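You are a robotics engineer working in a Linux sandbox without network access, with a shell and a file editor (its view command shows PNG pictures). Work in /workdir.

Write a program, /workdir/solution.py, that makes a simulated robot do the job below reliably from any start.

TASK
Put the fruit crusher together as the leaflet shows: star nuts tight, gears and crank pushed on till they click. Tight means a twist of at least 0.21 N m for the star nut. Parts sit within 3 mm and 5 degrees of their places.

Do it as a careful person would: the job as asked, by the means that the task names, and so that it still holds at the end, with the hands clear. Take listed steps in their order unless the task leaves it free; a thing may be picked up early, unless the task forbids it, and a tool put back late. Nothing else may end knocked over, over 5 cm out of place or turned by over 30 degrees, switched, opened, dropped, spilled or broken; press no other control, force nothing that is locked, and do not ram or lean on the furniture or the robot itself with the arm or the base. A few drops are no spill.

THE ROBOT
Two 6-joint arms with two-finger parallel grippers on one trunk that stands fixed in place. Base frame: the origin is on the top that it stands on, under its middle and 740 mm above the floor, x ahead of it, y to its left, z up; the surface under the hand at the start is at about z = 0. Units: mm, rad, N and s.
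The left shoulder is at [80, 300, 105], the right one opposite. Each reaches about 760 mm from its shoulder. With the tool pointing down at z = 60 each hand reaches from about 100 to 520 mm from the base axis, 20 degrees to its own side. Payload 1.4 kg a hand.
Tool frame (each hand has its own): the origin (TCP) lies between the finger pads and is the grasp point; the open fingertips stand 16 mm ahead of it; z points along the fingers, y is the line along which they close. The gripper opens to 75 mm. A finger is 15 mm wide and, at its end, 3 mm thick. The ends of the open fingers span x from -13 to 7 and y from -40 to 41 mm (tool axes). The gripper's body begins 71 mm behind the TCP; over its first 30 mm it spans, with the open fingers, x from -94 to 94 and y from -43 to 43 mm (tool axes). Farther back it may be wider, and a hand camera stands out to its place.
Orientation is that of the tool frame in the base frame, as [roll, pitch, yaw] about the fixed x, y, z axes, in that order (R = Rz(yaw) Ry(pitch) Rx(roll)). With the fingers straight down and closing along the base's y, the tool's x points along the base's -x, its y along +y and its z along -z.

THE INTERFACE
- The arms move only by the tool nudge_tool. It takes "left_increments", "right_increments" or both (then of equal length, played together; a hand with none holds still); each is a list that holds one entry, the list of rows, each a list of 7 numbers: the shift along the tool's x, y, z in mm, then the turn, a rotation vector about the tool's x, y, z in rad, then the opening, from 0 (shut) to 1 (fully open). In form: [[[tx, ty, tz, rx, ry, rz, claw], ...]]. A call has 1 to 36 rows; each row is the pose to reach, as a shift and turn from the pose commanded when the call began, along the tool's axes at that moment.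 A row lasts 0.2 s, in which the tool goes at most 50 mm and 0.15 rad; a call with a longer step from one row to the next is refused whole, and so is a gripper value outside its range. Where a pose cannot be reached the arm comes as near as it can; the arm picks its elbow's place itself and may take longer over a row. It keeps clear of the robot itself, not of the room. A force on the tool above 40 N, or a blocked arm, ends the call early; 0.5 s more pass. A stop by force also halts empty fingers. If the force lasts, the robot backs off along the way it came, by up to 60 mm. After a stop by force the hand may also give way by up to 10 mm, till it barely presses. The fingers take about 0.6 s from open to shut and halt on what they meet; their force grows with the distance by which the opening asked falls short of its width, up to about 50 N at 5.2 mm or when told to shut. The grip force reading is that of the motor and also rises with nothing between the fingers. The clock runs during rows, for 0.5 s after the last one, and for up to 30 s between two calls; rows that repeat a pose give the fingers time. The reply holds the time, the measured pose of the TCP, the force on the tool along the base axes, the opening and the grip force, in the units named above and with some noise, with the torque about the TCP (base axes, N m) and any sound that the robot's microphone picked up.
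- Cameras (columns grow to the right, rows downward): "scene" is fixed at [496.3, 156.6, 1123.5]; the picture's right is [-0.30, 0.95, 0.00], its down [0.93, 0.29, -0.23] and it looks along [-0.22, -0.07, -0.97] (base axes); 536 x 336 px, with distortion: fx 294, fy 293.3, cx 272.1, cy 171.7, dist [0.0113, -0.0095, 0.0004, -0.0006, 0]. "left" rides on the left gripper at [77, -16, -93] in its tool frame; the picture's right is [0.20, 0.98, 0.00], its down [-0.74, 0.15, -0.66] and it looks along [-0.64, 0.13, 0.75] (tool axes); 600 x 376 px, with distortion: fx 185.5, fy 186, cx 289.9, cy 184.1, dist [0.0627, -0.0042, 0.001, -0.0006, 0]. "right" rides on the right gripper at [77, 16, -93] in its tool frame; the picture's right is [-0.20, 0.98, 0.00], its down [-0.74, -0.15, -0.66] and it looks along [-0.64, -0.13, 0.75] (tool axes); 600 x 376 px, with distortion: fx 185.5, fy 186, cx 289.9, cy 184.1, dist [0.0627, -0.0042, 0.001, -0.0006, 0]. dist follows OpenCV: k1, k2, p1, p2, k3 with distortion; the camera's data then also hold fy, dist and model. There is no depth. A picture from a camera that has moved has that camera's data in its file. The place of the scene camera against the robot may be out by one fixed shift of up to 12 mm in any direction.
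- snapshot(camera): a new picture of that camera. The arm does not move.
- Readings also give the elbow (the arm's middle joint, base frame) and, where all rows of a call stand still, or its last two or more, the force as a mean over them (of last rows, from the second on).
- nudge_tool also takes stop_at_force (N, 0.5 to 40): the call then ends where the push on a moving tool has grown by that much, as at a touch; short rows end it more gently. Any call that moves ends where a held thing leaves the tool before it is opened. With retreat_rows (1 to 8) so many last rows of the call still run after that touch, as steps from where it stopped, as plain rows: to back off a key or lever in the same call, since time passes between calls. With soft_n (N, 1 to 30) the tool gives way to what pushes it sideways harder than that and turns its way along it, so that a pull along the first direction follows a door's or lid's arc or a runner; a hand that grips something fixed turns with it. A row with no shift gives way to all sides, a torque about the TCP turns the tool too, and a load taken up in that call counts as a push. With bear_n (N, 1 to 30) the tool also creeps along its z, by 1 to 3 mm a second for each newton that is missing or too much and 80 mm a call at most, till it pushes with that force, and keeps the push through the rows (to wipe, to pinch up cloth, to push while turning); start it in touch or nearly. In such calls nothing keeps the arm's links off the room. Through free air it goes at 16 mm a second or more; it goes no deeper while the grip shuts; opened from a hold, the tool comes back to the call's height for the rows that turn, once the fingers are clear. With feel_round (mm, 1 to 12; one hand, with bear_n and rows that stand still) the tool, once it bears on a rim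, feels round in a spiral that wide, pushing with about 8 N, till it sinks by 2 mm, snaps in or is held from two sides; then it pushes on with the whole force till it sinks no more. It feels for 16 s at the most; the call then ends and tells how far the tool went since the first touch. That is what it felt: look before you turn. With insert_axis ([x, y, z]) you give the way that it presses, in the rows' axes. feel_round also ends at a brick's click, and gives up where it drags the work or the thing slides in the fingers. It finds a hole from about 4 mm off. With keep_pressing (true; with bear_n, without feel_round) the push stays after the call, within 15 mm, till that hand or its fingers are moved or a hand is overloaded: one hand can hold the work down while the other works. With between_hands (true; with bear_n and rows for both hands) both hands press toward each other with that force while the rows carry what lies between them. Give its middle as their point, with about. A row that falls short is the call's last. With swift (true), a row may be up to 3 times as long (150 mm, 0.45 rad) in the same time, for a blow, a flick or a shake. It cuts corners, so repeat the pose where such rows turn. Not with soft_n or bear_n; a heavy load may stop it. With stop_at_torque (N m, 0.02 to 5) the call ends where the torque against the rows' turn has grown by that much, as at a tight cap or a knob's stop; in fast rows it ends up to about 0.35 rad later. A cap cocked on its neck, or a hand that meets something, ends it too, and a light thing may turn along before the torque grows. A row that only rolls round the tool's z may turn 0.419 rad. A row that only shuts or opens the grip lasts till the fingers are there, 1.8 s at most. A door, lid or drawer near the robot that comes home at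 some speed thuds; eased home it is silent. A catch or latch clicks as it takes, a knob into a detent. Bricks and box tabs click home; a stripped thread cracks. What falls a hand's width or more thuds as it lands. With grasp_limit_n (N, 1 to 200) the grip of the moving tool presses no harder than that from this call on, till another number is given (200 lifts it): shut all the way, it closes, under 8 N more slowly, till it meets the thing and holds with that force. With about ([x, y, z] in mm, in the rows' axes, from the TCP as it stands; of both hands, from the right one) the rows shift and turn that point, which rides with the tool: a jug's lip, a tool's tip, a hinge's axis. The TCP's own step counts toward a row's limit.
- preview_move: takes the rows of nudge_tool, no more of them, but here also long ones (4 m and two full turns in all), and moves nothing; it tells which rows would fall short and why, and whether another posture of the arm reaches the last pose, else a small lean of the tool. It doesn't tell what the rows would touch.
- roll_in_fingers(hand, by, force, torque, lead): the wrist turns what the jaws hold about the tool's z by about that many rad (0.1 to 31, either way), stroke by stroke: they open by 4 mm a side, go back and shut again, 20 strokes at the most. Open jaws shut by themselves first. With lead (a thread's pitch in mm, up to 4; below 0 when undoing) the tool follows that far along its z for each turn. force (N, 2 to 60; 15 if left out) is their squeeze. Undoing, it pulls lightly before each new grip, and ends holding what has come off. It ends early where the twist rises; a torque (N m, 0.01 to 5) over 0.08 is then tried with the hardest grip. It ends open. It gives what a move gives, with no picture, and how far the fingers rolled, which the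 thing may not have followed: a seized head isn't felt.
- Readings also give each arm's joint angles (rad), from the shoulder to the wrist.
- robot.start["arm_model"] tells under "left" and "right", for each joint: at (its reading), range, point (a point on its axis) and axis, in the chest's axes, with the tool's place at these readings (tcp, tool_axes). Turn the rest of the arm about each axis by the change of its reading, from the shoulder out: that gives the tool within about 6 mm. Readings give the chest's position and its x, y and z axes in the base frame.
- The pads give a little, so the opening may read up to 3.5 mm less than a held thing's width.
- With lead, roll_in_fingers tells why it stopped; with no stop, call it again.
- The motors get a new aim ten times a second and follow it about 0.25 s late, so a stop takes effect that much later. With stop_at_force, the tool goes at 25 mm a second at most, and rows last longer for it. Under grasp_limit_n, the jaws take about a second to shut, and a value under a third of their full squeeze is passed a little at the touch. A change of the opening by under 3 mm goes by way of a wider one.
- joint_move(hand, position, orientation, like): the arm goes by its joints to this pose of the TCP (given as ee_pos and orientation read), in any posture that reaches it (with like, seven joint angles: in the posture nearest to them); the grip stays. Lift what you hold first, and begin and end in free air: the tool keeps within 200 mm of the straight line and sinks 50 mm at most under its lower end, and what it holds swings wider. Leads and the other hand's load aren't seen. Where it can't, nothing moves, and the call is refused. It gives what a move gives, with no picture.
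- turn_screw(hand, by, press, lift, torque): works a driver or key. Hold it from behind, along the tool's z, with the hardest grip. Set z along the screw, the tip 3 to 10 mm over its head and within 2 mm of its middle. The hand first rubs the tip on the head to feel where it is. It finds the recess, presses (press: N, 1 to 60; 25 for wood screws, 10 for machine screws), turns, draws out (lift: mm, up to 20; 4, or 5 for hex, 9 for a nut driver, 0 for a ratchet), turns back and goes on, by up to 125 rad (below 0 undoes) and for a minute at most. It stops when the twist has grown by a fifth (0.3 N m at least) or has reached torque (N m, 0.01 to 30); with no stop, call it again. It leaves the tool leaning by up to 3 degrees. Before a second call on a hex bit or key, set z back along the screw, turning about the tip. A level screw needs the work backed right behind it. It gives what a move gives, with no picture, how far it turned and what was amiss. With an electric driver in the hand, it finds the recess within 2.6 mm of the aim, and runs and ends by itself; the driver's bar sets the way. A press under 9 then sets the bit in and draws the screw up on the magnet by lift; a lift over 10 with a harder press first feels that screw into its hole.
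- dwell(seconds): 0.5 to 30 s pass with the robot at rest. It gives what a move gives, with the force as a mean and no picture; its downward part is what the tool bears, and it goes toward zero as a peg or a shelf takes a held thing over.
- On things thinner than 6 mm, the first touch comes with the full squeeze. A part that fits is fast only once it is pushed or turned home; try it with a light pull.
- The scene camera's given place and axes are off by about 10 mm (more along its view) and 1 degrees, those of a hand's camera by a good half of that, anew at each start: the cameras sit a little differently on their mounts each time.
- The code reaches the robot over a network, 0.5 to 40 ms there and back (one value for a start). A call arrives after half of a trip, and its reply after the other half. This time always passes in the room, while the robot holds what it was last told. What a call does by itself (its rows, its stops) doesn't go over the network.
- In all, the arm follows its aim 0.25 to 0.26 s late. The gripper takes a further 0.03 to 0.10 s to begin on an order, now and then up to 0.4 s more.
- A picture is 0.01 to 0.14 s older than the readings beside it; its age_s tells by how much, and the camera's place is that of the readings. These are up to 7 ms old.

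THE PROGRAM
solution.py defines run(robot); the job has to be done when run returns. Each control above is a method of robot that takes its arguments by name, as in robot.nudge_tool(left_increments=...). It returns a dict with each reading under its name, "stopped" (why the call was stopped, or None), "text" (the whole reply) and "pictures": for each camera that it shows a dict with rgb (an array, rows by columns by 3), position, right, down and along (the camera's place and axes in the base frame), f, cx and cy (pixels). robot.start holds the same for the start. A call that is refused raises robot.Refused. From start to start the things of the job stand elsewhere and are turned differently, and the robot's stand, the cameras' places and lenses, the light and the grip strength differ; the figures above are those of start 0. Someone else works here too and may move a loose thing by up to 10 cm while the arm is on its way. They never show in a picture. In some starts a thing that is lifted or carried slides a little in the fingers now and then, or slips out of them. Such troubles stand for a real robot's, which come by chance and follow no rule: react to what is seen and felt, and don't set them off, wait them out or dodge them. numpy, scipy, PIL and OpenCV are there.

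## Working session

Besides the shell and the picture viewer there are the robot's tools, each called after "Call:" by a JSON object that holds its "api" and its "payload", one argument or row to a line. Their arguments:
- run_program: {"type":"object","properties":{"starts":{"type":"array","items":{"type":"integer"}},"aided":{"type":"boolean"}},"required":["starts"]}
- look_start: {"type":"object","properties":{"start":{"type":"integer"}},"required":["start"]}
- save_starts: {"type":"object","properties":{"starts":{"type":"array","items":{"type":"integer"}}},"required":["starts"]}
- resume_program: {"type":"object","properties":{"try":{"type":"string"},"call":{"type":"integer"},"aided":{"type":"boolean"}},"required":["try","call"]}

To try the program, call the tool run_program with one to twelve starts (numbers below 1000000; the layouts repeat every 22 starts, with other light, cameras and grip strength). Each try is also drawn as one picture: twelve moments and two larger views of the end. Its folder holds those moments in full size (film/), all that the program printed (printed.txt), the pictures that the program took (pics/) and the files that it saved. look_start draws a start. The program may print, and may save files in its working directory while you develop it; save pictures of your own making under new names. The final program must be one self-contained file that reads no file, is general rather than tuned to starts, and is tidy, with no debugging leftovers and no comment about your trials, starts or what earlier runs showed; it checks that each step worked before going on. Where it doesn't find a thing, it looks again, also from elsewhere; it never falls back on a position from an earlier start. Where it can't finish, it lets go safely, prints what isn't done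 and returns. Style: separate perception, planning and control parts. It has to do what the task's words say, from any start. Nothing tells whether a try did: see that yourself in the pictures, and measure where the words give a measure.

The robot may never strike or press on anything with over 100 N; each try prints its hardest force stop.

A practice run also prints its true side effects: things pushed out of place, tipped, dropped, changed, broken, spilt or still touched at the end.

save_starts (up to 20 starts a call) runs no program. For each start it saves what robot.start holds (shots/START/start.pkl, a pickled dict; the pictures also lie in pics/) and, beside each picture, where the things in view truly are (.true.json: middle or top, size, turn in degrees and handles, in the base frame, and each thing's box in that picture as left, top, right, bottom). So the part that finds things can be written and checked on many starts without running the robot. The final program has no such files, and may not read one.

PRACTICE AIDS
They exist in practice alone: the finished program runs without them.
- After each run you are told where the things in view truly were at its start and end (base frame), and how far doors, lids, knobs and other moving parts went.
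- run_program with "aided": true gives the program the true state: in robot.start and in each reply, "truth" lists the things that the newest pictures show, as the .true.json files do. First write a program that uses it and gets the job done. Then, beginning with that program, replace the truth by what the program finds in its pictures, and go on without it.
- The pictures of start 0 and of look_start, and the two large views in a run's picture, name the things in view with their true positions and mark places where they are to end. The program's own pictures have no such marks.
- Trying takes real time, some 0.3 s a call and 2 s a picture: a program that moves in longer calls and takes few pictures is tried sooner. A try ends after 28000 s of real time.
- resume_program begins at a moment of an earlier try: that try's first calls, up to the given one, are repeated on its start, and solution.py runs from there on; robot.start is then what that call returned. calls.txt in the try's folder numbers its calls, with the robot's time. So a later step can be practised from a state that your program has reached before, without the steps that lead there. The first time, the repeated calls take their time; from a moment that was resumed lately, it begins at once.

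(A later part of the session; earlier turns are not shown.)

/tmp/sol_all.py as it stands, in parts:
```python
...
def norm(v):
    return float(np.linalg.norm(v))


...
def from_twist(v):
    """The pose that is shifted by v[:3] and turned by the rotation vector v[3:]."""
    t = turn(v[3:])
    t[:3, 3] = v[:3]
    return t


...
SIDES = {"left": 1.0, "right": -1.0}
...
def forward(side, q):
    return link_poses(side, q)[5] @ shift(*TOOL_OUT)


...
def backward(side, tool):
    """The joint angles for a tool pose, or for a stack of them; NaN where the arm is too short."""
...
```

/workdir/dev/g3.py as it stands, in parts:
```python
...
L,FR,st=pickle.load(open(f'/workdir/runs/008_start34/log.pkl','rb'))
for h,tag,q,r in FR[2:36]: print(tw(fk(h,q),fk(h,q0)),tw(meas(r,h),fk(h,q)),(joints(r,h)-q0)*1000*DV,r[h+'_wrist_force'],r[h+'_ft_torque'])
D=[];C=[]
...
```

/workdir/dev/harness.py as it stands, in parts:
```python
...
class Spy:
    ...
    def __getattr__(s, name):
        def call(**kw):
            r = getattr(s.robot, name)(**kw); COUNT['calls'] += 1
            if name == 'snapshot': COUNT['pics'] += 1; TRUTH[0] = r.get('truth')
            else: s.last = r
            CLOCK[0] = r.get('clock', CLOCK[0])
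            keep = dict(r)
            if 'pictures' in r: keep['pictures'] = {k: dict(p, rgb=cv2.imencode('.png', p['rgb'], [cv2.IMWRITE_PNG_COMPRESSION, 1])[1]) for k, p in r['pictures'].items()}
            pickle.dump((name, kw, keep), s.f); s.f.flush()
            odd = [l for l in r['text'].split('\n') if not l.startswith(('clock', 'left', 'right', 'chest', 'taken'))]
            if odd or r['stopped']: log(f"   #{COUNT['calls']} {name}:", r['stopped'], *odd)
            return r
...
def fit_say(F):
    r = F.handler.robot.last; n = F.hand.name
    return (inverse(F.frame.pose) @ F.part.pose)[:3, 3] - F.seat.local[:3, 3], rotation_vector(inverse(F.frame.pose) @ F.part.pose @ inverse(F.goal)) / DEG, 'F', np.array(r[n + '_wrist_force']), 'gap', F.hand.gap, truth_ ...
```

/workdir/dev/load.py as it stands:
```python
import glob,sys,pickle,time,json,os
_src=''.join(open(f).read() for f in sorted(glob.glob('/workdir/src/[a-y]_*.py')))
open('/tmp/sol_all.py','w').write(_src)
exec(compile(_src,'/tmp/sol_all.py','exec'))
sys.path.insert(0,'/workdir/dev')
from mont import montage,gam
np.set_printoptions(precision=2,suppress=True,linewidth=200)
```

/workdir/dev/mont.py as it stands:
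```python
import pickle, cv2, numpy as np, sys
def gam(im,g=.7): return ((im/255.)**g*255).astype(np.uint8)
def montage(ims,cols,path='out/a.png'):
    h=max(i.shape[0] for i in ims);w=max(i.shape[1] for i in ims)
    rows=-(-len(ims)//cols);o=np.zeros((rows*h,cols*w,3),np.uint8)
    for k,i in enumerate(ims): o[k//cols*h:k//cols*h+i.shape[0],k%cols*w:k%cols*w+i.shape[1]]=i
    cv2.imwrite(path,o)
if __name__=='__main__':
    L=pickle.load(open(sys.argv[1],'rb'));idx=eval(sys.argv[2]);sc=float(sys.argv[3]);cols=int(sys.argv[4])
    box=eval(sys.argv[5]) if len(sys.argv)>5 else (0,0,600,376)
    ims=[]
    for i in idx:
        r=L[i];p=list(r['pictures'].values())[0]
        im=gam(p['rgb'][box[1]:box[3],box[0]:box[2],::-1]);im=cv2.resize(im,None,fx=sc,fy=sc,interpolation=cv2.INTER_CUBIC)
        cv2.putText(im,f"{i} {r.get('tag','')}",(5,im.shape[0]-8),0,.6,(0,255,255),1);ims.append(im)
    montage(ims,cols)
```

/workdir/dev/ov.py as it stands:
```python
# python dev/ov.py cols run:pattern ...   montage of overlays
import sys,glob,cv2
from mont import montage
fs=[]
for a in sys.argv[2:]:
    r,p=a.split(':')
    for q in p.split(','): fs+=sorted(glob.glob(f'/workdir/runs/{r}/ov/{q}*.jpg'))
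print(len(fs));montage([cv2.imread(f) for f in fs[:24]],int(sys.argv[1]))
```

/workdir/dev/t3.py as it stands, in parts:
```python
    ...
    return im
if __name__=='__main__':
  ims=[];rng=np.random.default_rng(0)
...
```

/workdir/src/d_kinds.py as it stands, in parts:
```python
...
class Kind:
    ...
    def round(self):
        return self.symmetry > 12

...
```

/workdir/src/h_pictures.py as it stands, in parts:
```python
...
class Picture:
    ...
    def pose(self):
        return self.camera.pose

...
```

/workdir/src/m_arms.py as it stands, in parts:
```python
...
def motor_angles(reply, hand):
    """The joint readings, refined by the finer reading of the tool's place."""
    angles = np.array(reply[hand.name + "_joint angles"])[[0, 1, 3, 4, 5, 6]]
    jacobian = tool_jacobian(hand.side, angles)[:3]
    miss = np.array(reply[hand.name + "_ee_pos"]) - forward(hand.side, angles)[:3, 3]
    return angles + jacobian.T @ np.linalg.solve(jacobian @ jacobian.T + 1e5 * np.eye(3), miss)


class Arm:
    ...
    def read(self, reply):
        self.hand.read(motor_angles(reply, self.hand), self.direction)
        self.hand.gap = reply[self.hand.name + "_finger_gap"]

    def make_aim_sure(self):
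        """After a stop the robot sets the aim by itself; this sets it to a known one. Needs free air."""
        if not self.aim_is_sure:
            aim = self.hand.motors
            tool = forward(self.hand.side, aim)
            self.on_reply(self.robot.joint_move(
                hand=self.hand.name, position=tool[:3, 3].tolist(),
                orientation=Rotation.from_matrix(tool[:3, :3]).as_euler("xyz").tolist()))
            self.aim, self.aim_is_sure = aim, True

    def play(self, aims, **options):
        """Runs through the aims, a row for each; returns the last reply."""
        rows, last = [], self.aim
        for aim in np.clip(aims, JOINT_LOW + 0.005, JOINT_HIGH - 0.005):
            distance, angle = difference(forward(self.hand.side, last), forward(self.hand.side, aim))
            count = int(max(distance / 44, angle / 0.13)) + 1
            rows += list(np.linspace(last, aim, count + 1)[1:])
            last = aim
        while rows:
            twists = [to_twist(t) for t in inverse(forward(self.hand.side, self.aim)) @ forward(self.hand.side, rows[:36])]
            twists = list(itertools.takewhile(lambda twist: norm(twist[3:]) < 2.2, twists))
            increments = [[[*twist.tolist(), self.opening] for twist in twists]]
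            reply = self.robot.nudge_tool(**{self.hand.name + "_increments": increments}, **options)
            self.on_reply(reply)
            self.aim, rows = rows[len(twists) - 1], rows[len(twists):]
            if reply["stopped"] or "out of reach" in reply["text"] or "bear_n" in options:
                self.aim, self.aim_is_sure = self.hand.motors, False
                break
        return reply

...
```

Call:
{"api": "run_program", "payload": {
  "starts": [5,12,13,8,7,10],
  "aided": true
}}

```text
start 5: the program ran to its end; ended at 51 s after 31 calls; force stops 0; side effects: crusher dish is still touched; picture: runs/010_start5/film.png
truly, at the start (base frame, mm): pulp dish middle [250.0, -140.0, 30.0], turned 90.0 degrees; bearing middle [458.0, -20.0, 29.0], turned -25.0 degrees; bearing middle [491.0, -373.0, 29.0], turned -24.0 degrees; bearing middle [483.0, -163.0, 29.0], turned -105.0 degrees; bearing middle [410.0, -163.0, 29.0], turned -175.0 degrees; long-shafted roller middle [214.0, 209.0, 32.0], turned 0.0 degrees; short-shafted roller middle [299.0, 199.0, 32.0], turned 0.0 degrees; hopper middle [301.0, -384.0, 46.0], turned -11.0 degrees; white gear middle [502.0, 149.0, 20.0], turned -66.0 degrees; black gear middle [515.0, 317.0, 16.0], turned 102.0 degrees; crank middle [364.0, 204.0, 38.0], turned 73.0 degrees; star nut middle [474.0, 259.0, 24.0], turned 80.0 degrees; star nut middle [228.0, 422.0, 24.0], turned 73.0 degrees; crusher board middle [330.0, 20.0, 13.0], turned 90.0 degrees; crusher frame middle [290.0, 10.0, 70.0], turned 90.0 degrees; pink straining cloth middle [399.0, 729.0, 13.0], its own corners [[316.0, 848.0, 1.0], [301.0, 629.0, 2.0], [470.0, 603.0, 2.0], [475.0, 837.0, 1.0]], 37% lying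 open
truly, at the end (base frame, mm): pulp dish middle [296.0, 8.0, 150.0], turned 91.0 degrees; bearing middle [458.0, -20.0, 29.0], turned -25.0 degrees; bearing middle [491.0, -373.0, 29.0], turned -24.0 degrees; bearing middle [483.0, -163.0, 29.0], turned -105.0 degrees; bearing middle [410.0, -163.0, 29.0], turned -175.0 degrees; long-shafted roller middle [214.0, 209.0, 32.0], turned 0.0 degrees; short-shafted roller middle [299.0, 200.0, 32.0], turned 0.0 degrees; hopper middle [301.0, -384.0, 46.0], turned -11.0 degrees; white gear middle [502.0, 149.0, 20.0], turned -66.0 degrees; black gear middle [515.0, 317.0, 16.0], turned 102.0 degrees; crank middle [364.0, 204.0, 38.0], turned 73.0 degrees; star nut middle [474.0, 259.0, 24.0], turned 80.0 degrees; star nut middle [228.0, 422.0, 24.0], turned 73.0 degrees; crusher frame middle [290.0, 10.0, 70.0], turned 90.0 degrees; crusher board middle [330.0, 20.0, 13.0], turned 90.0 degrees; pink straining cloth middle [399.0, 729.0, 13.0], its own corners [[316.0, 848.0, 1.0], [301.0, 629.0, 2.0], [470.0, 603.0, 2.0], [475.0, 837.0, 1.0]], 37% lying open
main:1985 > fill:1980 > run:1842 > approach:1808 > g:1959 > look:1801 Setback the pulp dish is no longer in the hand
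clock 51 cpu 3 {'calls': 31, 'pics': 12}

start 12: the program ran to its end; ended at 38 s after 21 calls; force stops 0; side effects: none; picture: runs/010_start12/film.png
truly, at the start (base frame, mm): pulp dish middle [250.0, -140.0, 30.0], turned 90.0 degrees; bearing middle [485.0, -236.0, 29.0], turned -3.0 degrees; bearing middle [494.0, -93.0, 29.0], turned -154.0 degrees; bearing middle [484.0, -308.0, 29.0], turned 105.0 degrees; bearing middle [135.0, 35.0, 17.0], turned 61.0 degrees; long-shafted roller middle [214.0, 209.0, 32.0], turned 0.0 degrees; short-shafted roller middle [299.0, 200.0, 32.0], turned 0.0 degrees; hopper middle [258.0, -324.0, 46.0], turned 103.0 degrees; white gear middle [461.0, 14.0, 22.0], turned -137.0 degrees; black gear middle [472.0, 281.0, 22.0], turned 71.0 degrees; crank middle [450.0, 139.0, 38.0], turned -53.0 degrees; star nut middle [229.0, 430.0, 24.0], turned -179.0 degrees; star nut middle [132.0, 170.0, 12.0], turned -108.0 degrees; crusher board middle [330.0, 20.0, 13.0], turned 90.0 degrees; crusher frame middle [290.0, 10.0, 70.0], turned 90.0 degrees; pink straining cloth middle [399.0, 729.0, 13.0], its own corners [[316.0, 848.0, 1.0], [301.0, 629.0, 2.0], [470.0, 603.0, 2.0], [475.0, 837.0, 1.0]], 37% lying open
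truly, at the end (base frame, mm): pulp dish middle [296.0, -186.0, 30.0], turned 92.0 degrees; bearing middle [485.0, -236.0, 29.0], turned -3.0 degrees; bearing middle [494.0, -93.0, 29.0], turned -154.0 degrees; bearing middle [484.0, -308.0, 29.0], turned 105.0 degrees; bearing middle [135.0, 35.0, 17.0], turned 61.0 degrees; long-shafted roller middle [214.0, 209.0, 32.0], turned 0.0 degrees; short-shafted roller middle [299.0, 199.0, 32.0], turned 0.0 degrees; hopper middle [258.0, -324.0, 46.0], turned 103.0 degrees; white gear middle [461.0, 14.0, 22.0], turned -137.0 degrees; black gear middle [472.0, 281.0, 22.0], turned 71.0 degrees; crank middle [450.0, 139.0, 38.0], turned -53.0 degrees; star nut middle [229.0, 430.0, 24.0], turned -179.0 degrees; star nut middle [132.0, 170.0, 12.0], turned -108.0 degrees; crusher frame middle [290.0, 10.0, 70.0], turned 90.0 degrees; crusher board middle [330.0, 20.0, 13.0], turned 90.0 degrees; pink straining cloth middle [399.0, 729.0, 13.0], its own corners [[316.0, 848.0, 1.0], [301.0, 629.0, 2.0], [470.0, 603.0, 2.0], [475.0, 837.0, 1.0]], 37% lying open
main:1985 > fill:1977 > take:1729 Setback the pulp dish is not where it was
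clock 38 cpu 2 {'calls': 21, 'pics': 9}

start 13: the program ran to its end; ended at 268 s after 172 calls; force stops 0; side effects: none; picture: runs/010_start13/film.png
truly, at the start (base frame, mm): pulp dish middle [250.0, -40.0, 30.0], turned 90.0 degrees; bearing middle [325.0, -284.0, 29.0], turned 112.0 degrees; bearing middle [429.0, -53.0, 29.0], turned 167.0 degrees; bearing middle [367.0, -87.0, 29.0], turned 150.0 degrees; bearing middle [437.0, 37.0, 29.0], turned -105.0 degrees; long-shafted roller middle [214.0, 309.0, 32.0], turned 0.0 degrees; short-shafted roller middle [299.0, 300.0, 32.0], turned 0.0 degrees; hopper middle [280.0, -190.0, 46.0], turned 90.0 degrees; white gear middle [489.0, 108.0, 22.0], turned -39.0 degrees; black gear middle [403.0, 270.0, 22.0], turned -129.0 degrees; crank middle [318.0, 506.0, 38.0], turned -41.0 degrees; star nut middle [480.0, 213.0, 24.0], turned -137.0 degrees; star nut middle [166.0, 440.0, 24.0], turned 21.0 degrees; crusher board middle [330.0, 120.0, 13.0], turned 90.0 degrees; crusher frame middle [290.0, 110.0, 70.0], turned 90.0 degrees
truly, at the end (base frame, mm): pulp dish middle [289.0, 108.0, 38.0], turned 91.0 degrees; bearing middle [312.0, 54.0, 99.0], turned 91.0 degrees; bearing middle [312.0, 166.0, 99.0], turned -89.0 degrees; bearing middle [268.0, 166.0, 99.0], turned -90.0 degrees; bearing middle [268.0, 54.0, 99.0], turned 90.0 degrees; long-shafted roller middle [214.0, 309.0, 32.0], turned 0.0 degrees; short-shafted roller middle [299.0, 299.0, 32.0], turned 0.0 degrees; hopper middle [280.0, -190.0, 46.0], turned 90.0 degrees; white gear middle [489.0, 108.0, 22.0], turned -39.0 degrees; black gear middle [400.0, 270.0, 22.0], turned -129.0 degrees; crank middle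 [318.0, 506.0, 38.0], turned -41.0 degrees; star nut middle [480.0, 213.0, 24.0], turned -137.0 degrees; star nut middle [166.0, 440.0, 24.0], turned 21.0 degrees; crusher frame middle [290.0, 110.0, 70.0], turned 90.0 degrees; crusher board middle [330.0, 120.0, 13.0], turned 90.0 degrees; fruit crusher leaflet middle [-191.0, 120.0, 233.0], turned 91.0 degrees
main:1985 > fill:1977 > take:1729 Setback the white roller is not where it was
clock 268 cpu 19 {'calls': 172, 'pics': 50}

start 8: the program ran to its end; ended at 205 s after 136 calls; force stops 0; side effects: crusher bearing1 is still touched; picture: runs/010_start8/film.png
truly, at the start (base frame, mm): pulp dish middle [250.0, -140.0, 30.0], turned 90.0 degrees; bearing middle [511.0, -234.0, 17.0], turned -153.0 degrees; bearing middle [432.0, 34.0, 29.0], turned -42.0 degrees; bearing middle [525.0, -306.0, 17.0], turned -5.0 degrees; bearing middle [473.0, -315.0, 29.0], turned 145.0 degrees; long-shafted roller middle [214.0, 209.0, 32.0], turned 0.0 degrees; short-shafted roller middle [299.0, 200.0, 32.0], turned 0.0 degrees; hopper middle [265.0, -321.0, 46.0], turned 76.0 degrees; white gear middle [420.0, 245.0, 22.0], turned -125.0 degrees; black gear middle [492.0, 275.0, 22.0], turned -64.0 degrees; crank middle [405.0, 322.0, 38.0], turned -9.0 degrees; star nut middle [295.0, 401.0, 24.0], turned -44.0 degrees; star nut middle [205.0, 430.0, 24.0], turned -154.0 degrees; crusher board middle [330.0, 20.0, 13.0], turned 90.0 degrees; crusher frame middle [290.0, 10.0, 70.0], turned 90.0 degrees; pink straining cloth middle [399.0, 729.0, 13.0], its own corners [[316.0, 848.0, 1.0], [301.0, 629.0, 2.0], [470.0, 603.0, 2.0], [475.0, 837.0, 1.0]], 37% lying open
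truly, at the end (base frame, mm): pulp dish middle [289.0, 10.0, 38.0], turned 91.0 degrees; bearing middle [268.0, 66.0, 99.0], turned -90.0 degrees; bearing middle [413.0, 22.0, 29.0], turned -39.0 degrees; bearing middle [312.0, -46.0, 99.0], turned 90.0 degrees; bearing middle [312.0, 66.0, 99.0], turned 89.0 degrees; long-shafted roller middle [214.0, 209.0, 32.0], turned 0.0 degrees; short-shafted roller middle [299.0, 199.0, 32.0], turned 0.0 degrees; hopper middle [265.0, -321.0, 46.0], turned 76.0 degrees; white gear middle [420.0, 245.0, 22.0], turned -125.0 degrees; black gear middle [492.0, 275.0, 22.0], turned -64.0 degrees; crank middle [405.0, 322.0, 38.0], turned -9.0 degrees; star nut middle [295.0, 401.0, 24.0], turned -44.0 degrees; star nut middle [205.0, 430.0, 24.0], turned -155.0 degrees; crusher board middle [330.0, 20.0, 13.0], turned 90.0 degrees; crusher frame middle [290.0, 10.0, 70.0], turned 90.0 degrees
main:1985 > fill:1977 > take:1736 Setback the fingers closed to 1 mm on the bearing
clock 205 cpu 17 {'calls': 136, 'pics': 40}

start 7: the program ran to its end; ended at 37 s after 21 calls; force stops 0; side effects: none; picture: runs/010_start7/film.png
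truly, at the start (base frame, mm): pulp dish middle [190.0, -192.0, 30.0], turned 90.0 degrees; bearing middle [353.0, -217.0, 29.0], turned -41.0 degrees; bearing middle [481.0, -344.0, 29.0], turned -15.0 degrees; bearing middle [472.0, -2.0, 29.0], turned 101.0 degrees; bearing middle [518.0, 203.0, 17.0], turned -118.0 degrees; long-shafted roller middle [214.0, 209.0, 32.0], turned 0.0 degrees; short-shafted roller middle [299.0, 200.0, 32.0], turned 0.0 degrees; hopper middle [292.0, -383.0, 46.0], turned -155.0 degrees; white gear middle [138.0, 217.0, 10.0], turned -132.0 degrees; black gear middle [493.0, -67.0, 22.0], turned 129.0 degrees; crank middle [434.0, 294.0, 38.0], turned 103.0 degrees; star nut middle [432.0, 436.0, 24.0], turned 98.0 degrees; star nut middle [373.0, 275.0, 24.0], turned -62.0 degrees; crusher board middle [330.0, 20.0, 13.0], turned 90.0 degrees; crusher frame middle [290.0, 10.0, 70.0], turned 90.0 degrees; pink straining cloth middle [399.0, 729.0, 13.0], its own corners [[316.0, 848.0, 1.0], [301.0, 629.0, 2.0], [470.0, 603.0, 2.0], [475.0, 837.0, 1.0]], 37% lying open
truly, at the end (base frame, mm): pulp dish middle [260.0, -132.0, 30.0], turned 92.0 degrees; bearing middle [353.0, -217.0, 29.0], turned -41.0 degrees; bearing middle [481.0, -344.0, 29.0], turned -15.0 degrees; bearing middle [472.0, -2.0, 29.0], turned 101.0 degrees; bearing middle [518.0, 203.0, 17.0], turned -118.0 degrees; long-shafted roller middle [214.0, 209.0, 32.0], turned 0.0 degrees; short-shafted roller middle [299.0, 200.0, 32.0], turned 0.0 degrees; hopper middle [292.0, -383.0, 46.0], turned -155.0 degrees; white gear middle [138.0, 217.0, 10.0], turned -132.0 degrees; black gear middle [493.0, -67.0, 22.0], turned 129.0 degrees; crank middle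 [434.0, 294.0, 38.0], turned 103.0 degrees; star nut middle [432.0, 436.0, 24.0], turned 98.0 degrees; star nut middle [373.0, 275.0, 24.0], turned -62.0 degrees; crusher frame middle [290.0, 10.0, 70.0], turned 90.0 degrees; crusher board middle [330.0, 20.0, 13.0], turned 90.0 degrees; pink straining cloth middle [399.0, 729.0, 13.0], its own corners [[316.0, 848.0, 1.0], [301.0, 629.0, 2.0], [470.0, 603.0, 2.0], [475.0, 837.0, 1.0]], 37% lying open
main:1985 > fill:1977 > take:1729 Setback the pulp dish is not where it was
clock 37 cpu 2 {'calls': 21, 'pics': 9}

start 10: the program ran to its end; ended at 36 s after 21 calls; force stops 0; side effects: none; picture: runs/010_start10/film.png
truly, at the start (base frame, mm): pulp dish middle [199.0, -206.0, 30.0], turned -86.0 degrees; bearing middle [490.0, -413.0, 29.0], turned 11.0 degrees; bearing middle [282.0, -438.0, 29.0], turned -86.0 degrees; bearing middle [404.0, -436.0, 29.0], turned 164.0 degrees; bearing middle [515.0, -342.0, 17.0], turned 130.0 degrees; long-shafted roller middle [214.0, 159.0, 32.0], turned 0.0 degrees; short-shafted roller middle [299.0, 150.0, 32.0], turned 0.0 degrees; hopper middle [280.0, -340.0, 46.0], turned 90.0 degrees; white gear middle [502.0, 141.0, 20.0], turned 173.0 degrees; black gear middle [462.0, -4.0, 22.0], turned 117.0 degrees; crank middle [192.0, 303.0, 38.0], turned 140.0 degrees; star nut middle [314.0, 369.0, 24.0], turned -95.0 degrees; star nut middle [249.0, 412.0, 12.0], turned 102.0 degrees; crusher frame middle [290.0, -40.0, 70.0], turned 90.0 degrees; crusher board middle [330.0, -30.0, 13.0], turned 90.0 degrees; pink straining cloth middle [399.0, 679.0, 13.0], its own corners [[316.0, 798.0, 1.0], [301.0, 579.0, 2.0], [470.0, 553.0, 2.0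], [475.0, 787.0, 1.0]], 37% lying open
truly, at the end (base frame, mm): pulp dish middle [294.0, -179.0, 30.0], turned -86.0 degrees; bearing middle [490.0, -413.0, 29.0], turned 11.0 degrees; bearing middle [282.0, -438.0, 29.0], turned -86.0 degrees; bearing middle [404.0, -436.0, 29.0], turned 164.0 degrees; bearing middle [515.0, -342.0, 17.0], turned 130.0 degrees; long-shafted roller middle [214.0, 159.0, 32.0], turned 0.0 degrees; short-shafted roller middle [299.0, 150.0, 32.0], turned 0.0 degrees; hopper middle [280.0, -340.0, 46.0], turned 90.0 degrees; white gear middle [502.0, 141.0, 20.0], turned 173.0 degrees; black gear middle [462.0, -4.0, 22.0], turned 117.0 degrees; crank middle [192.0, 303.0, 38.0], turned 140.0 degrees; star nut middle [314.0, 369.0, 24.0], turned -95.0 degrees; star nut middle [249.0, 412.0, 12.0], turned 102.0 degrees; crusher frame middle [290.0, -40.0, 70.0], turned 90.0 degrees; crusher board middle [330.0, -30.0, 13.0], turned 90.0 degrees; pink straining cloth middle [399.0, 679.0, 13.0], its own corners [[316.0, 798.0, 1.0], [301.0, 579.0, 2.0], [470.0, 553.0, 2.0], [475.0, 787.0, 1.0]], 37% lying open
main:1985 > fill:1977 > take:1729 Setback the pulp dish is not where it was
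clock 36 cpu 2 {'calls': 21, 'pics': 9}
```

```bash
cd /workdir && tail -n 22 runs/010_start5/log.txt | grep -v -E "^ +(File|\^|~)|^    [a-z(]" | cut -c1-170 | tail -5; grep -A14 "== white" runs/010_start13/log.txt | cut -c1-170 | head -4;  grep "==" runs/010_start13/log.txt runs/010_start8/log.txt | cut -c1-170; grep -A8 "==" runs/010_start8/log.txt | tail -9 | cut -c1-170; grep -E "enter|push|#" runs/010_start13/log.txt runs/010_start8/log.txt | cut -d: -f2- | cut -c1-150
```

```text
  50.8 Traceback (most recent call last):
<run_path>.Setback: the pulp dish is no longer in the hand

 262.1 == white roller left [214. 309.  32.] grip [ 0. -1.  0.] [0. 6. 5.] final True 3.9
 268.2    p50 frame e0.73 t0.80 sh0.15 len293 d [ 0.1 -1.4  0.5] [-0.3  0.3 -0.2]
 268.2    p50 roller e0.37 t0.16 sh0.89 len632 d [2.2 2.6 0.1] [ 0.3 -0.  -2.4]
 268.2 Traceback (most recent call last):
runs/010_start13/log.txt:  34.4 == pulp dish right [250. -40.  30.] grip [-0.1 -0.5 -0.9] [63.9  3.6 38.8] final True 6.9
runs/010_start13/log.txt:  63.2 == bearing left [429. -53.  29.] grip [ 0.  -0.5 -0.9] [ 0.   4.3 21. ] final True 6.2
runs/010_start13/log.txt: 107.0 == bearing left [367. -87.  29.] grip [ 0.  -0.5 -0.9] [ 0.   4.3 21. ] final True 7.2
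runs/010_start13/log.txt: 141.5 == bearing right [ 325. -284.   29.] grip [-0.4  0.  -0.9] [-5.7  0.  27.5] final False 10.7
runs/010_start13/log.txt: 171.2 == bearing right [402.8 -39.   29. ] grip [ 0.  -0.4 -0.9] [ 0.   6.8 21.7] final True 5.4
runs/010_start13/log.txt: 196.4 == bearing left [437.  37.  29.] grip [-0.5  0.  -0.9] [-8.4  0.  24.4] final False 13.2
runs/010_start13/log.txt: 232.2 == bearing left [441.2 364.9  29. ] grip [ 0.  -0.3 -1. ] [ 0.   5.8 21.9] final True 5.0
runs/010_start13/log.txt: 262.1 == white roller left [214. 309.  32.] grip [ 0. -1.  0.] [0. 6. 5.] final True 3.9
runs/010_start8/log.txt:  36.0 == pulp dish right [ 250. -140.   30.] grip [-0.1 -0.5 -0.9] [63.9  3.6 38.8] final True 7.0
runs/010_start8/log.txt:  66.9 == bearing right [ 473. -315.   29.] grip [ 0.  -0.5 -0.9] [ 0.   4.3 21. ] final True 6.1
runs/010_start8/log.txt: 100.4 == bearing right [ 511. -234.   17.] grip [ 0.   0.4 -0.9] [ 0.   5.3 29. ] final True 6.9
runs/010_start8/log.txt: 134.1 == bearing right [ 525. -306.   17.] grip [-0.3  0.  -1. ] [ 6.1  0.  22.4] final False 9.5
runs/010_start8/log.txt: 161.3 == bearing right [ 459.  -374.9   28.8] grip [ 0.  -0.3 -1. ] [ 0.   5.8 21.9] final True 5.1
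runs/010_start8/log.txt: 186.8 == bearing left [432.  34.  29.] grip [ 0.  -0.4 -0.9] [ 0.  -5.3 29. ] final True 6.8
 186.8 == bearing left [432.  34.  29.] grip [ 0.  -0.4 -0.9] [ 0.  -5.3 29. ] final True 6.8
 196.5    p39 frame e0.71 t0.63 sh0.32 len1811 d [-2.4  2.3  2.6] [-0.2  0.4  0.4]
 196.5    p39 bearing e0.86 t0.37 sh0.82 len232 d [ 0.4  0.2 -0.1] [-0.1  0.1  0.2]
 198.2    p40 frame e0.73 t0.47 sh0.30 len1739 d [-1.   0.  -0.8] [ 0.   0.1 -0. ]
 198.2    p40 bearing e0.17 t-0.00 sh0.90 len282 d [-0.1 -0.3 -0. ] [ 0.1 -0.1 -0.2]
 204.9 Traceback (most recent call last):
  File "solution.py", line 1931, in run
    try: main(Spy(robot))
         ~~~~^^^^^^^^^^^^
  58.4  enter [ 2.7 -1.5 19.9] [ 0.1 -0.3 -0.2] F [0.9 0.6 1.8] gap 2.3 (array([ 5., -3., 46.]), 91.0, 11)
  59.6  push 9.834022849857114 5 [ 0.7 -0.7 11.4] [ 0.3 -0.3 -0. ] F [1.5 0.5 2. ] gap 2.3 (array([ 5., -3., 46.]), 91.0, 11)
 101.3  push 27.299999999999997 1 2 [-0.2  0.3 26.4] [ 0.5 -0.1 -0.2] F [-0.1 -0.4  2. ] gap 16.5 (array([ 22.,  56., 128.]), -90.0, 3)
 101.3  enter [-0.2  0.3 26.4] [ 0.5 -0.1 -0.2] F [-0.1 -0.4  2. ] gap 16.5 (array([ 22.,  56., 128.]), -90.0, 3)
 103.3  push -1.996944776777255 5 [ 0.5 -0.1  0.9] [ 0.2 -0.2 -0.1] F [-0.2 -0.2  7.9] gap 16.5 (array([ 22.,  56., 128.]), -90.0, 3)
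 135.8  push 27.299999999999997 1 2 [-0.8  0.  24.3] [0.2 0.9 0.3] F [1.  0.1 1.9] gap 16.5 (array([-22.,  56., 129.]), -90.0, 2)
 135.8  enter [-0.8  0.  24.3] [0.2 0.9 0.3] F [1.  0.1 1.9] gap 16.5 (array([-22.,  56., 129.]), -90.0, 2)
 137.8  push -1.9997248540175292 5 [0.  0.2 1.5] [-0.3 -0.2  0.2] F [ 2.2 -2.6  5.3] gap 16.5 (array([-22.,  56., 129.]), -90.0, 2)
 190.9  push 27.299999999999997 1 2 [ 0.1 -0.5 25.4] [-0.5 -0.1  0. ] F [4.3 5.  2. ] gap 16.5 (array([ 22., -54., 126.]), 91.0, 0)
 190.9  enter [ 0.1 -0.5 25.4] [-0.5 -0.1  0. ] F [4.3 5.  2. ] gap 16.5 (array([ 22., -54., 126.]), 91.0, 0)
 192.8  push -2.0059772111287657 5 [ 0.8 -0.8  0.3] [-0.  -0.4  0.3] F [4.4 5.7 5. ] gap 16.5 (array([ 22., -54., 126.]), 91.0, 0)
 252.9  push 27.299999999999997 1 2 [-0.7  0.3 35.4] [-0.8 -0.6 -0.1] F [ 1.5 -2.6  5.9] gap 16.5 (array([-23., -57., 125.]), 90.0, 0)
 257.6    #164 nudge_tool: stopped in row 3 (left hand): it sank and bears again, or is held from two sides; the commanded pose is now the measured on
 257.6  enter [1.7 0.5 2.9] [-0.9 -1.5 -0.2] F [ 0.5 -0.3  0.2] gap 16.5 (array([-23., -57., 125.]), 90.0, 0)
 258.6  push -1.9989828385647996 5 [ 0.7 -0.1  0.5] [-0.2 -0.5 -0.2] F [-2.6  3.7  1.3] gap 16.5 (array([-23., -57., 125.]), 90.0, 0)
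  62.2  enter [-0.3 -1.1 19.6] [-0.2 -0.   0.2] F [ 0.8 -0.2  1. ] gap 2.3 (array([ 3., -2., 44.]), 91.0, 11)
  63.5  push 9.823575187522536 5 [ 0.9  1.5 12.4] [ 0.3 -0.2  0. ] F [3.8 1.8 4.2] gap 2.3 (array([ 3., -2., 44.]), 91.0, 11)
  94.9  push 27.299999999999997 1 2 [-0.8 -0.  24.5] [-0.5 -0.1  0.1] F [2.7 5.5 1.7] gap 16.4 (array([ 21.,  57., 125.]), 90.0, 4)
  94.9  enter [-0.8 -0.  24.5] [-0.5 -0.1  0.1] F [2.7 5.5 1.7] gap 16.4 (array([ 21.,  57., 125.]), 90.0, 4)
  96.8  push -1.997236591625736 5 [-0.3  0.3 18.4] [ 1.5 -1.  -0.1] F [0.5 2.3 8.8] gap 16.4 (array([ 21.,  57., 125.]), 90.0, 4)
 128.3  push 27.299999999999997 1 2 [-0.5 -0.8 25.7] [-0.1  0.5 -0.1] F [1.3 0.  1.3] gap 16.4 (array([-23.,  56., 125.]), -90.0, 1)
 128.3  enter [-0.5 -0.8 25.7] [-0.1  0.5 -0.1] F [1.3 0.  1.3] gap 16.4 (array([-23.,  56., 125.]), -90.0, 1)
 130.3  push -1.9978454372362506 5 [-0.2 -0.8 -0.3] [-0.2  0.  -0.2] F [0.9 3.2 5.7] gap 16.4 (array([-23.,  56., 125.]), -90.0, 1)
 180.8  push 27.299999999999997 1 2 [-0.3 -0.7 27.4] [-0.1 -0.1 -0. ] F [3.1 2.4 1.9] gap 16.4 (array([ 21., -56., 127.]), 90.0, 1)
 180.8  enter [-0.3 -0.7 27.4] [-0.1 -0.1 -0. ] F [3.1 2.4 1.9] gap 16.4 (array([ 21., -56., 127.]), 90.0, 1)
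 182.8  push -1.9996930984390957 5 [ 0.2 -0.4  1. ] [-0.1 -0.2  0. ] F [ 0.7 -0.7  4.4] gap 16.4 (array([ 21., -56., 127.]), 90.0, 1)
```

```bash
cd /workdir && ls runs/010_start8/ov | tail -4; python dev/ov.py 4 010_start5:012_dish,011_dish 010_start13:050_roll 010_start8:039_b,040_b 010_start13:035_b,036_b,037_b
```

```text
039_bearing.jpg
039_frame.jpg
040_bearing.jpg
040_frame.jpg
8
```

View /workdir/out/a.png

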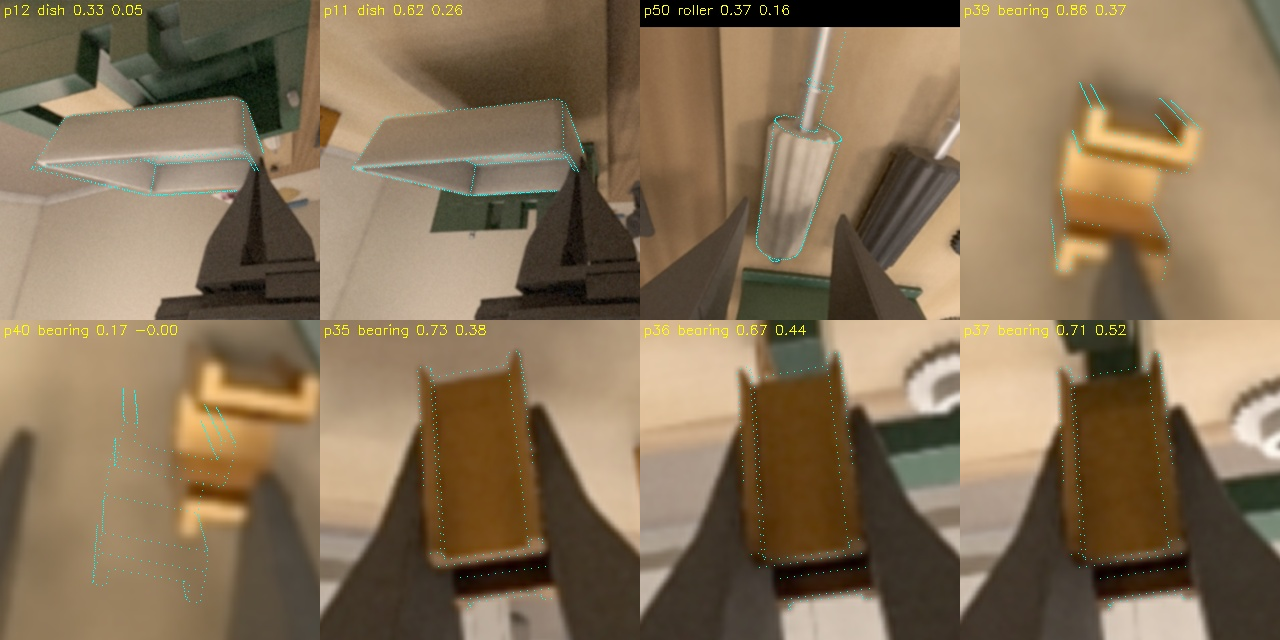

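```bash
cd /workdir && cat > dev/rp.py <<'EOF'
# replies of a run:  from rp import *;  R=replies('010_start8')
from load import *
def replies(run):
    f=open(f'/workdir/runs/{run}/replies.pkl','rb');R=[]
    while True:
        try: R.append(pickle.load(f))
        except EOFError: return R
def shot(r):
    k,p=list(r['pictures'].items())[0];p=dict(p)
    if p['rgb'].ndim<3: p['rgb']=cv2.imdecode(p['rgb'],1)
    return k,p
def show(R,a,b):
    for i in range(a,min(b,len(R))):
        n,kw,r=R[i]
        if n=='snapshot': print(i,'pic',kw['camera']);continue
        h=kw.get('hand') or [k for k in kw if 'incr' in k][0].split('_')[0]
        print(i,n[:5],h[0],len(kw.get(h+'_increments',[[]])[0]),r['clock'],np.array(r[h+'_ee_pos']),np.array(r[h+'_joint angles'])[[0,1,3,4,5,6]],'F',r[h+'_wrist_force'],r[h+'_ft_torque'],r[h+'_finger_gap'],r['stopped'] or '')
if __name__=='__main__': show(replies(sys.argv[1]),int(sys.argv[2]),int(sys.argv[3]))
EOF
cd dev; export OMP_NUM_THREADS=1; python rp.py 010_start8 124 137; grep -A22 "66.9 ==" ../runs/010_start8/log.txt | grep -v "frame" | cut -c1-160
```

```text
124 nudge r 6 186.8 [301.2 -60.4 133.7] [0.78 0.27 1.46 1.28 1.73 0.72] F [0.6, 0.0, -2.4] [0.06, 0.01, 0.05] 25.4 
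125 pic right
126 nudge r 17 191.3 [ 277.8 -417.9  253.3] [-0.5  -0.31  1.6   1.3   1.57  0.  ] F [2.2, 0.5, 2.8] [-0.05, -0.07, -0.11] 74.5 
127 nudge l 22 196.5 [451.9  24.8  75.1] [0.4  0.94 0.76 1.43 1.17 1.16] F [0.6, 0.2, 0.0] [-0.2, -0.42, -0.01] 32.8 
128 pic left
129 nudge l 5 198.2 [431.9  24.6  66.5] [0.41 0.88 0.93 1.37 1.14 1.18] F [0.4, 1.6, 2.1] [0.02, 0.01, -0.06] 32.8 
130 pic left
131 nudge l 6 200.0 [432.6  23.5  64.9] [0.41 0.86 0.96 1.33 1.14 1.19] F [8.2, 0.6, 11.0] [0.35, 0.18, -0.14] 32.8 
132 nudge l 2 200.9 [431.7  23.2  63.1] [0.41 0.86 0.98 1.32 1.14 1.19] F [3.5, 3.7, 13.8] [0.41, 0.19, -0.2] 32.8 
133 nudge l 2 201.9 [431.3  22.5  61.6] [0.41 0.86 0.98 1.32 1.14 1.18] F [4.6, 5.9, 20.1] [0.48, 0.29, -0.1] 32.8 
134 nudge l 2 202.8 [429.7  22.   59. ] [0.41 0.87 0.98 1.32 1.14 1.18] F [7.5, 7.3, 24.6] [0.6, 0.28, -0.24] 32.8 
135 nudge l 2 203.7 [429.3  21.6  57. ] [0.41 0.87 0.98 1.32 1.14 1.18] F [9.1, 7.8, 30.1] [0.69, 0.41, -0.27] 32.4 
136 nudge l 2 204.9 [422.1  19.1  56.6] [0.42 0.88 0.99 1.34 1.11 1.18] F [7.1, 7.7, 27.9] [0.4, 0.1, -0.03] 0.8 
  66.9 == bearing right [ 473. -315.   29.] grip [ 0.  -0.5 -0.9] [ 0.   4.3 21. ] final True 6.1
  80.0    p16 bearing e0.44 t0.54 sh0.88 len428 d [-1.5 -3.3 -0.6] [ 0.  -0.1 -2.9]
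  81.5    p17 bearing e0.56 t0.29 sh0.88 len476 d [-0.4  0.4 -0.1] [ 0.1 -0.1 -0.4]
  85.5    p18 bearing e0.61 t0.28 sh0.56 len325 d [ 1.7  2.  -0.1] [-3.4  3.3  0.2]
  85.5 gap 16.4 inhand [ 0.1 -1.3  1.3  4.3 -0.4  0.2] (array([ 183., -325.,   46.]), 143.0, 1)
  91.3    p19 bearing e0.52 t0.21 sh0.57 len327 d [ 0.5  0.  -0.1] [ 0.2 -0.4  0.3]
  91.3  look [-1.3  1.5 57.3] [0.5 0.1 0.5] F [-1.4 -5.  -3.5] gap 16.4 (array([ 21.,  58., 143.]), 91.0, 4)
  92.8    p20 bearing e0.58 t0.30 sh0.57 len327 d [ 0.7 -0.1 -0.1] [-0.2 -0.2 -0.2]
  92.8  look [-0.3  0.5 39.2] [-0.1 -0.1 -0.1] F [2.8 5.6 1.8] gap 16.4 (array([ 21.,  57., 125.]), 90.0, 4)
  92.8  align [-0.3  0.5 39.2] [-0.1 -0.1 -0.1] F [2.8 5.6 1.8] gap 16.4 (array([ 21.,  57., 125.]), 90.0, 4)
  94.9  push 27.299999999999997 1 2 [-0.8 -0.  24.5] [-0.5 -0.1  0.1] F [2.7 5.5 1.7] gap 16.4 (array([ 21.,  57., 125.]), 90.0, 4)
  94.9  enter [-0.8 -0.  24.5] [-0.5 -0.1  0.1] F [2.7 5.5 1.7] gap 16.4 (array([ 21.,  57., 125.]), 90.0, 4)
  96.8  push -1.997236591625736 5 [-0.3  0.3 18.4] [ 1.5 -1.  -0.1] F [0.5 2.3 8.8] gap 16.4 (array([ 21.,  57., 125.]), 90.0, 4)
  97.7  bring_home [-1.2  0.8 18.7] [ 1.7 -0.9  0. ] F [-0.4 -1.9 -1.5] gap 16.4 (array([ 21.,  57., 125.]), 90.0, 4)
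 100.4    p21 bearing e0.83 t0.72 sh0.53 len227 d [-0.4 -0.5 -1.1] [-0.7 -0.4 -1.9]
 100.4  release [-0.3 -0.7 -1. ] [-0.6 -0.3 -1.7] F [ 0.4 -0.3 -2.2] gap 25.4 (array([22., 56., 87.]), 89.0, 0)
 100.4 STATE 1 call 62
```

View /workdir/runs/010_start8/film.png

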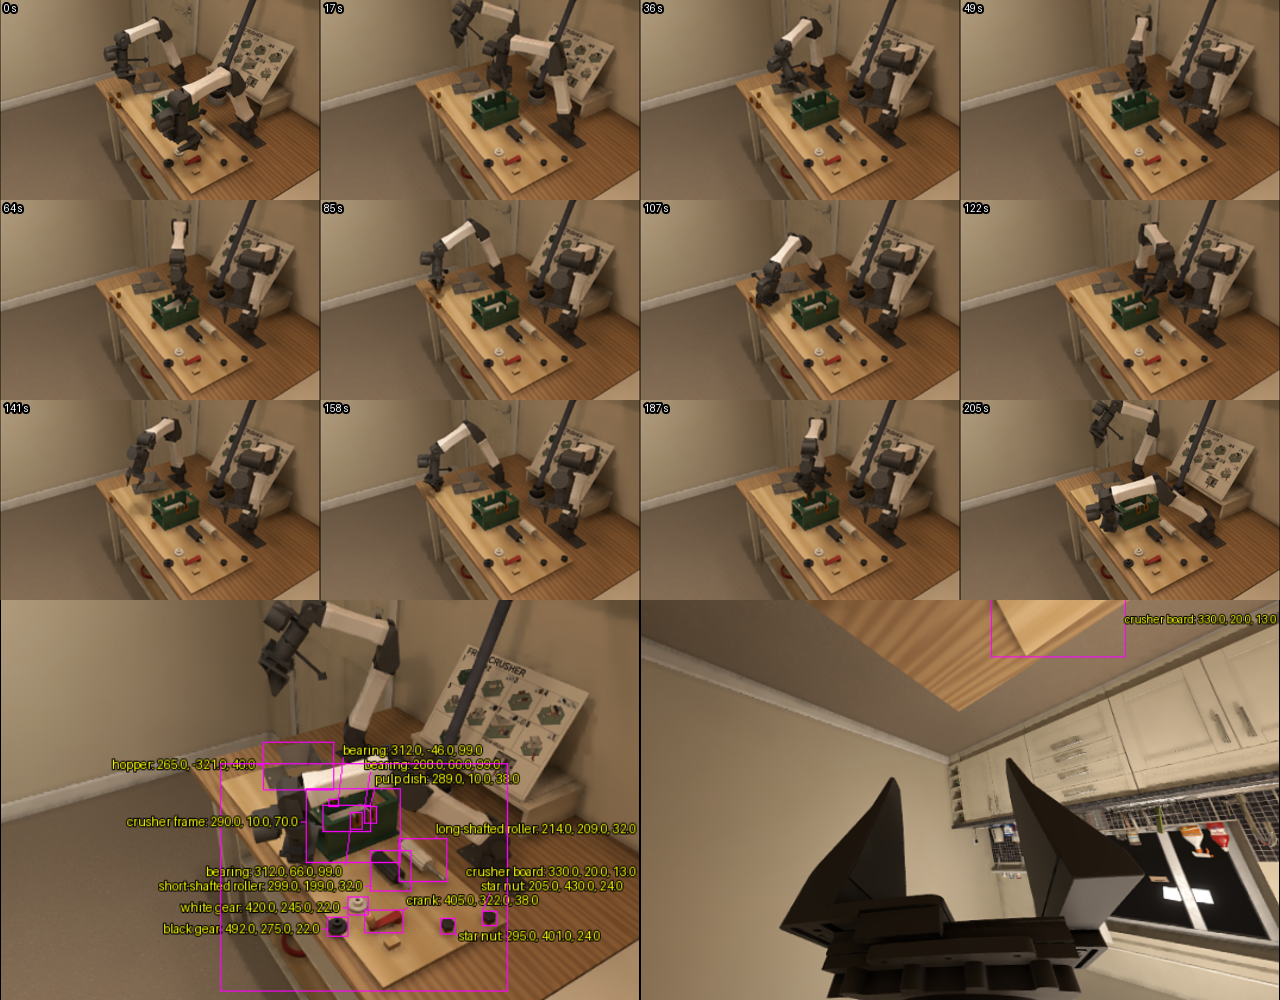

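```bash
cd /workdir/dev && cat > q1.py <<'EOF'
from rp import *
class Hd: pass
R=replies(sys.argv[1]);C={};last={}
for i,(n,kw,r) in enumerate(R):
    if n in('snapshot','start'): continue
    if n=='joint_move': C[kw['hand']]=pose(Rotation.from_euler('xyz',kw['orientation']).as_matrix(),kw['position'])
    for h in SIDES:
        moved_=h+'_increments' in kw
        if moved_: C[h]=C[h]@from_twist(np.array(kw[h+'_increments'][0][-1][:6]))
        H=Hd();H.name=h;H.side=SIDES[h];q=motor_angles(r,H)
        if moved_ and (r['stopped'] or 'reach' in r['text']): print(i,h,'RESET');C[h]=forward(H.side,q)
        if h in C and h==sys.argv[2] and (moved_ or np.abs(q-last[h]).max()>.002): print(i,moved_,np.round((backward(H.side,C[h])-q)*1e3),r[h+'_wrist_force'])
        last[h]=q
EOF
export OMP_NUM_THREADS=1; python q1.py 010_start8 left; python q1.py 010_start13 left | head -22
```

```text
5 True [  4. -12.   5.  -5.  -8.  -8.] [3.3, -2.2, 1.6]
7 True [ 6.  4. -8. -2.  8.  8.] [-0.4, 2.6, -0.7]
9 True [  5.  13. -18.  10.  -7. -10.] [-2.0, 4.9, -4.1]
11 True [-8. -7.  4. -4.  7.  8.] [1.4, -0.6, 1.0]
12 True [-16.  -6.   7.  -6.   1.   4.] [3.0, 0.5, 3.0]
127 True [ 4. 19. -4. 69.  5.  6.] [0.6, 0.2, 0.0]
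129 True [11.  8. 10. -0. 12.  4.] [0.4, 1.6, 2.1]
131 True [ 20.  41.  36. -21.  26.   4.] [8.2, 0.6, 11.0]
132 True [ 34.  78.  48. -25.  48.  -9.] [3.5, 3.7, 13.8]
133 True [ 47. 109.  63. -29.  71. -12.] [4.6, 5.9, 20.1]
134 True [ 57. 137.  74. -33.  93. -15.] [7.5, 7.3, 24.6]
135 True [ 66. 163.  81. -34. 115. -18.] [9.1, 7.8, 30.1]
136 True [ 61. 156.  77. -53. 140. -15.] [7.1, 7.7, 27.9]
5 True [  3. -11.  15. -10. -11. -13.] [3.5, -0.4, 1.6]
7 True [-6.  6.  5.  1.  6.  9.] [-1.1, -0.5, 0.4]
9 True [ -2.  -7.  10.  -7. -11.  10.] [2.5, -0.9, 3.6]
11 True [ 9. -4. -9.  5.  9.  4.] [1.0, 0.2, 0.6]
43 True [  3.  13.  -7.  -5. -12.  -7.] [-0.9, 1.8, 0.3]
44 True [  6.  14. -14.  -1.  -7. -11.] [-6.1, 4.2, -0.6]
46 True [  6.  13.  14. -10.   6.   8.] [0.8, -0.3, 1.7]
48 True [ 6. 16.  5. -4. 13.  9.] [-0.5, 0.6, 1.5]
49 True [  5.  21. -13.  10.   8.   5.] [-0.8, 1.1, 1.3]
50 True [  6.  21. -13.  10.   9.   5.] [-3.1, 2.9, 1.0]
51 True [  4.   9. -15.   3.   5.   7.] [-7.1, 6.2, -3.1]
53 True [ -6. -17.  11.  -5.   9.   6.] [0.3, -2.4, 1.5]
55 True [ -2. -10.   7.  -9.  13.   5.] [0.2, -2.8, 0.9]
57 True [  2.  -1. -10.   3.   5.  -7.] [-1.3, 2.5, -3.1]
58 True [  3. -17.  11.  -8.  -3.  -7.] [2.7, -1.4, 1.6]
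59 True [  3. -10.   4.   3.  -5.  -7.] [0.9, 0.5, -0.5]
60 True [ -0.   9.   8.  -1. -16.  -3.] [-0.1, -0.4, 2.0]
61 True [ -1.  14.  25.  -6. -15.   7.] [-0.2, -0.2, 7.9]
62 True [-1. -3. -2. -4.  2.  2.] [1.1, -0.6, 0.8]
63 True [ 0. -3. -2. -4.  3.  2.] [-1.1, -0.2, -0.8]
64 True [  7. -10. -13.  11.  14.  14.] [0.8, 0.8, -2.9]
66 True [-1. 11. -1. -2. -8. -4.] [-8.8, 6.9, -2.3]
```

```bash
cd /workdir/dev && cat > q2.py <<'EOF'
from rp import *
class Hd: pass
for run in sorted(glob.glob('/workdir/runs/0[01][09]_*')):
  run=run.split('/')[-1];R=replies(run);C={}
  for i,(n,kw,r) in enumerate(R):
    if n in('snapshot','start'): continue
    if n=='joint_move': C[kw['hand']]=pose(Rotation.from_euler('xyz',kw['orientation']).as_matrix(),kw['position'])
    for h in SIDES:
        if h+'_increments' not in kw: continue
        rows=kw[h+'_increments'][0];Q=np.array([backward(SIDES[h],C[h]@from_twist(np.array(x[:6]))) for x in rows])
        C[h]=C[h]@from_twist(np.array(rows[-1][:6]))
        H=Hd();H.name=h;H.side=SIDES[h];q=motor_angles(r,H)
        if (r['stopped'] or 'reach' in r['text']): C[h]=forward(H.side,q);continue
        d=(Q[-1]-q)*1e3
        if Q[-1][3]>1.41 or np.abs(d).max()>40 and np.linalg.norm(r[h+'_wrist_force'])<9: print(run,i,h[0],len(rows),Q[-1],np.round(d),r[h+'_wrist_force'])
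R=replies('010_start8');print(R[127][2]['text']);print(R[0][2]['arm_model']['left'])
EOF
export OMP_NUM_THREADS=1; python q2.py
```

```text
009_start12 28 r 18 [ 0.84  0.48  0.91  1.45  1.47 -0.77] [  6.  11. -18.   0.   8.   6.] [-2.7, -4.9, -5.0]
009_start12 54 r 26 [1.04 0.62 0.85 1.43 1.89 0.96] [  7.  21. -15.  12.  -4.  13.] [-1.5, -7.1, -2.2]
010_start13 116 r 15 [0.99 0.56 0.94 1.42 1.86 0.96] [ 4.  6. -3.  1. 10.  9.] [-2.5, -6.9, -5.4]
010_start8 127 l 22 [0.4  0.96 0.76 1.5  1.17 1.16] [ 4. 19. -4. 69.  5.  6.] [0.6, 0.2, 0.0]
clock: 196.5
left_ee_pos: [451.9, 24.8, 75.1]
left_orientation: [-2.967, -0.366, -2.417]
left_wrist_force: [0.6, 0.2, 0.0]
left_ft_torque: [-0.2, -0.42, -0.01]
left_finger_gap: 32.8
left_grip_force: 0.3
left_joint angles: [0.396, 0.944, 0.0, 0.761, 1.433, 1.166, 1.155]
left_elbow: [275.8, 209.9, 259.7]
right_ee_pos: [277.6, -418.0, 253.1]
right_orientation: [3.14, 0.55, 2.641]
right_wrist_force: [2.8, 0.3, 2.2]
right_ft_torque: [-0.02, -0.03, -0.08]
right_finger_gap: 74.5
right_grip_force: 0.1
right_joint angles: [-0.497, -0.307, 0.0, 1.604, 1.297, 1.571, 0.003]
right_elbow: [6.9, -271.0, 357.3]
left joints allow a turn about the tool's z of: [0.175, -0.873]
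chest position: [0.1, -0.0, 104.9]
chest axes: [[1.0, 0.0, 0.0], [0.0, 1.0, 0.0], [0.0, 0.0, 1.0]]
{'at': [0.0096, 0.44104, 0.0, 1.3556, 1.36048, 1.56015, 0.01117], 'range': [[-2.58309, 3.01942], [-1.53589, 2.05949], [0.0, 0.0], [0.03491, 3.05433], [-1.53589, 1.53589], [0.03491, 3.10669], [-2.05949, 2.05949]], 'point': [[60.0, 300.0, -40.9], [80.0, 299.8, 0.0], [80.0, 299.8, 0.0], [192.7, 298.7, 238.8], [444.9, 296.3, 242.4], [483.3, 296.0, 167.8], [443.2, 296.0, 133.1]], 'axis': [[0.0, 0.0, -1.0], [0.0096, 1.0, 0.0], [0.0, 0.0, 0.0], [0.0096, 1.0, 0.0], [0.0096, 1.0, 0.0], [0.9998, -0.0096, -0.0155], [0.0156, 0.0104, 0.9998]], 'slides': [False, False, False, False, False, False, False], 'tcp': [397.2, 294.5, 2.8], 'tool_axes': [[-0.9999, -0.0016, 0.0156], [-0.0018, 0.9999, -0.0104], [-0.0156, -0.0104, -0.9998]]}
```

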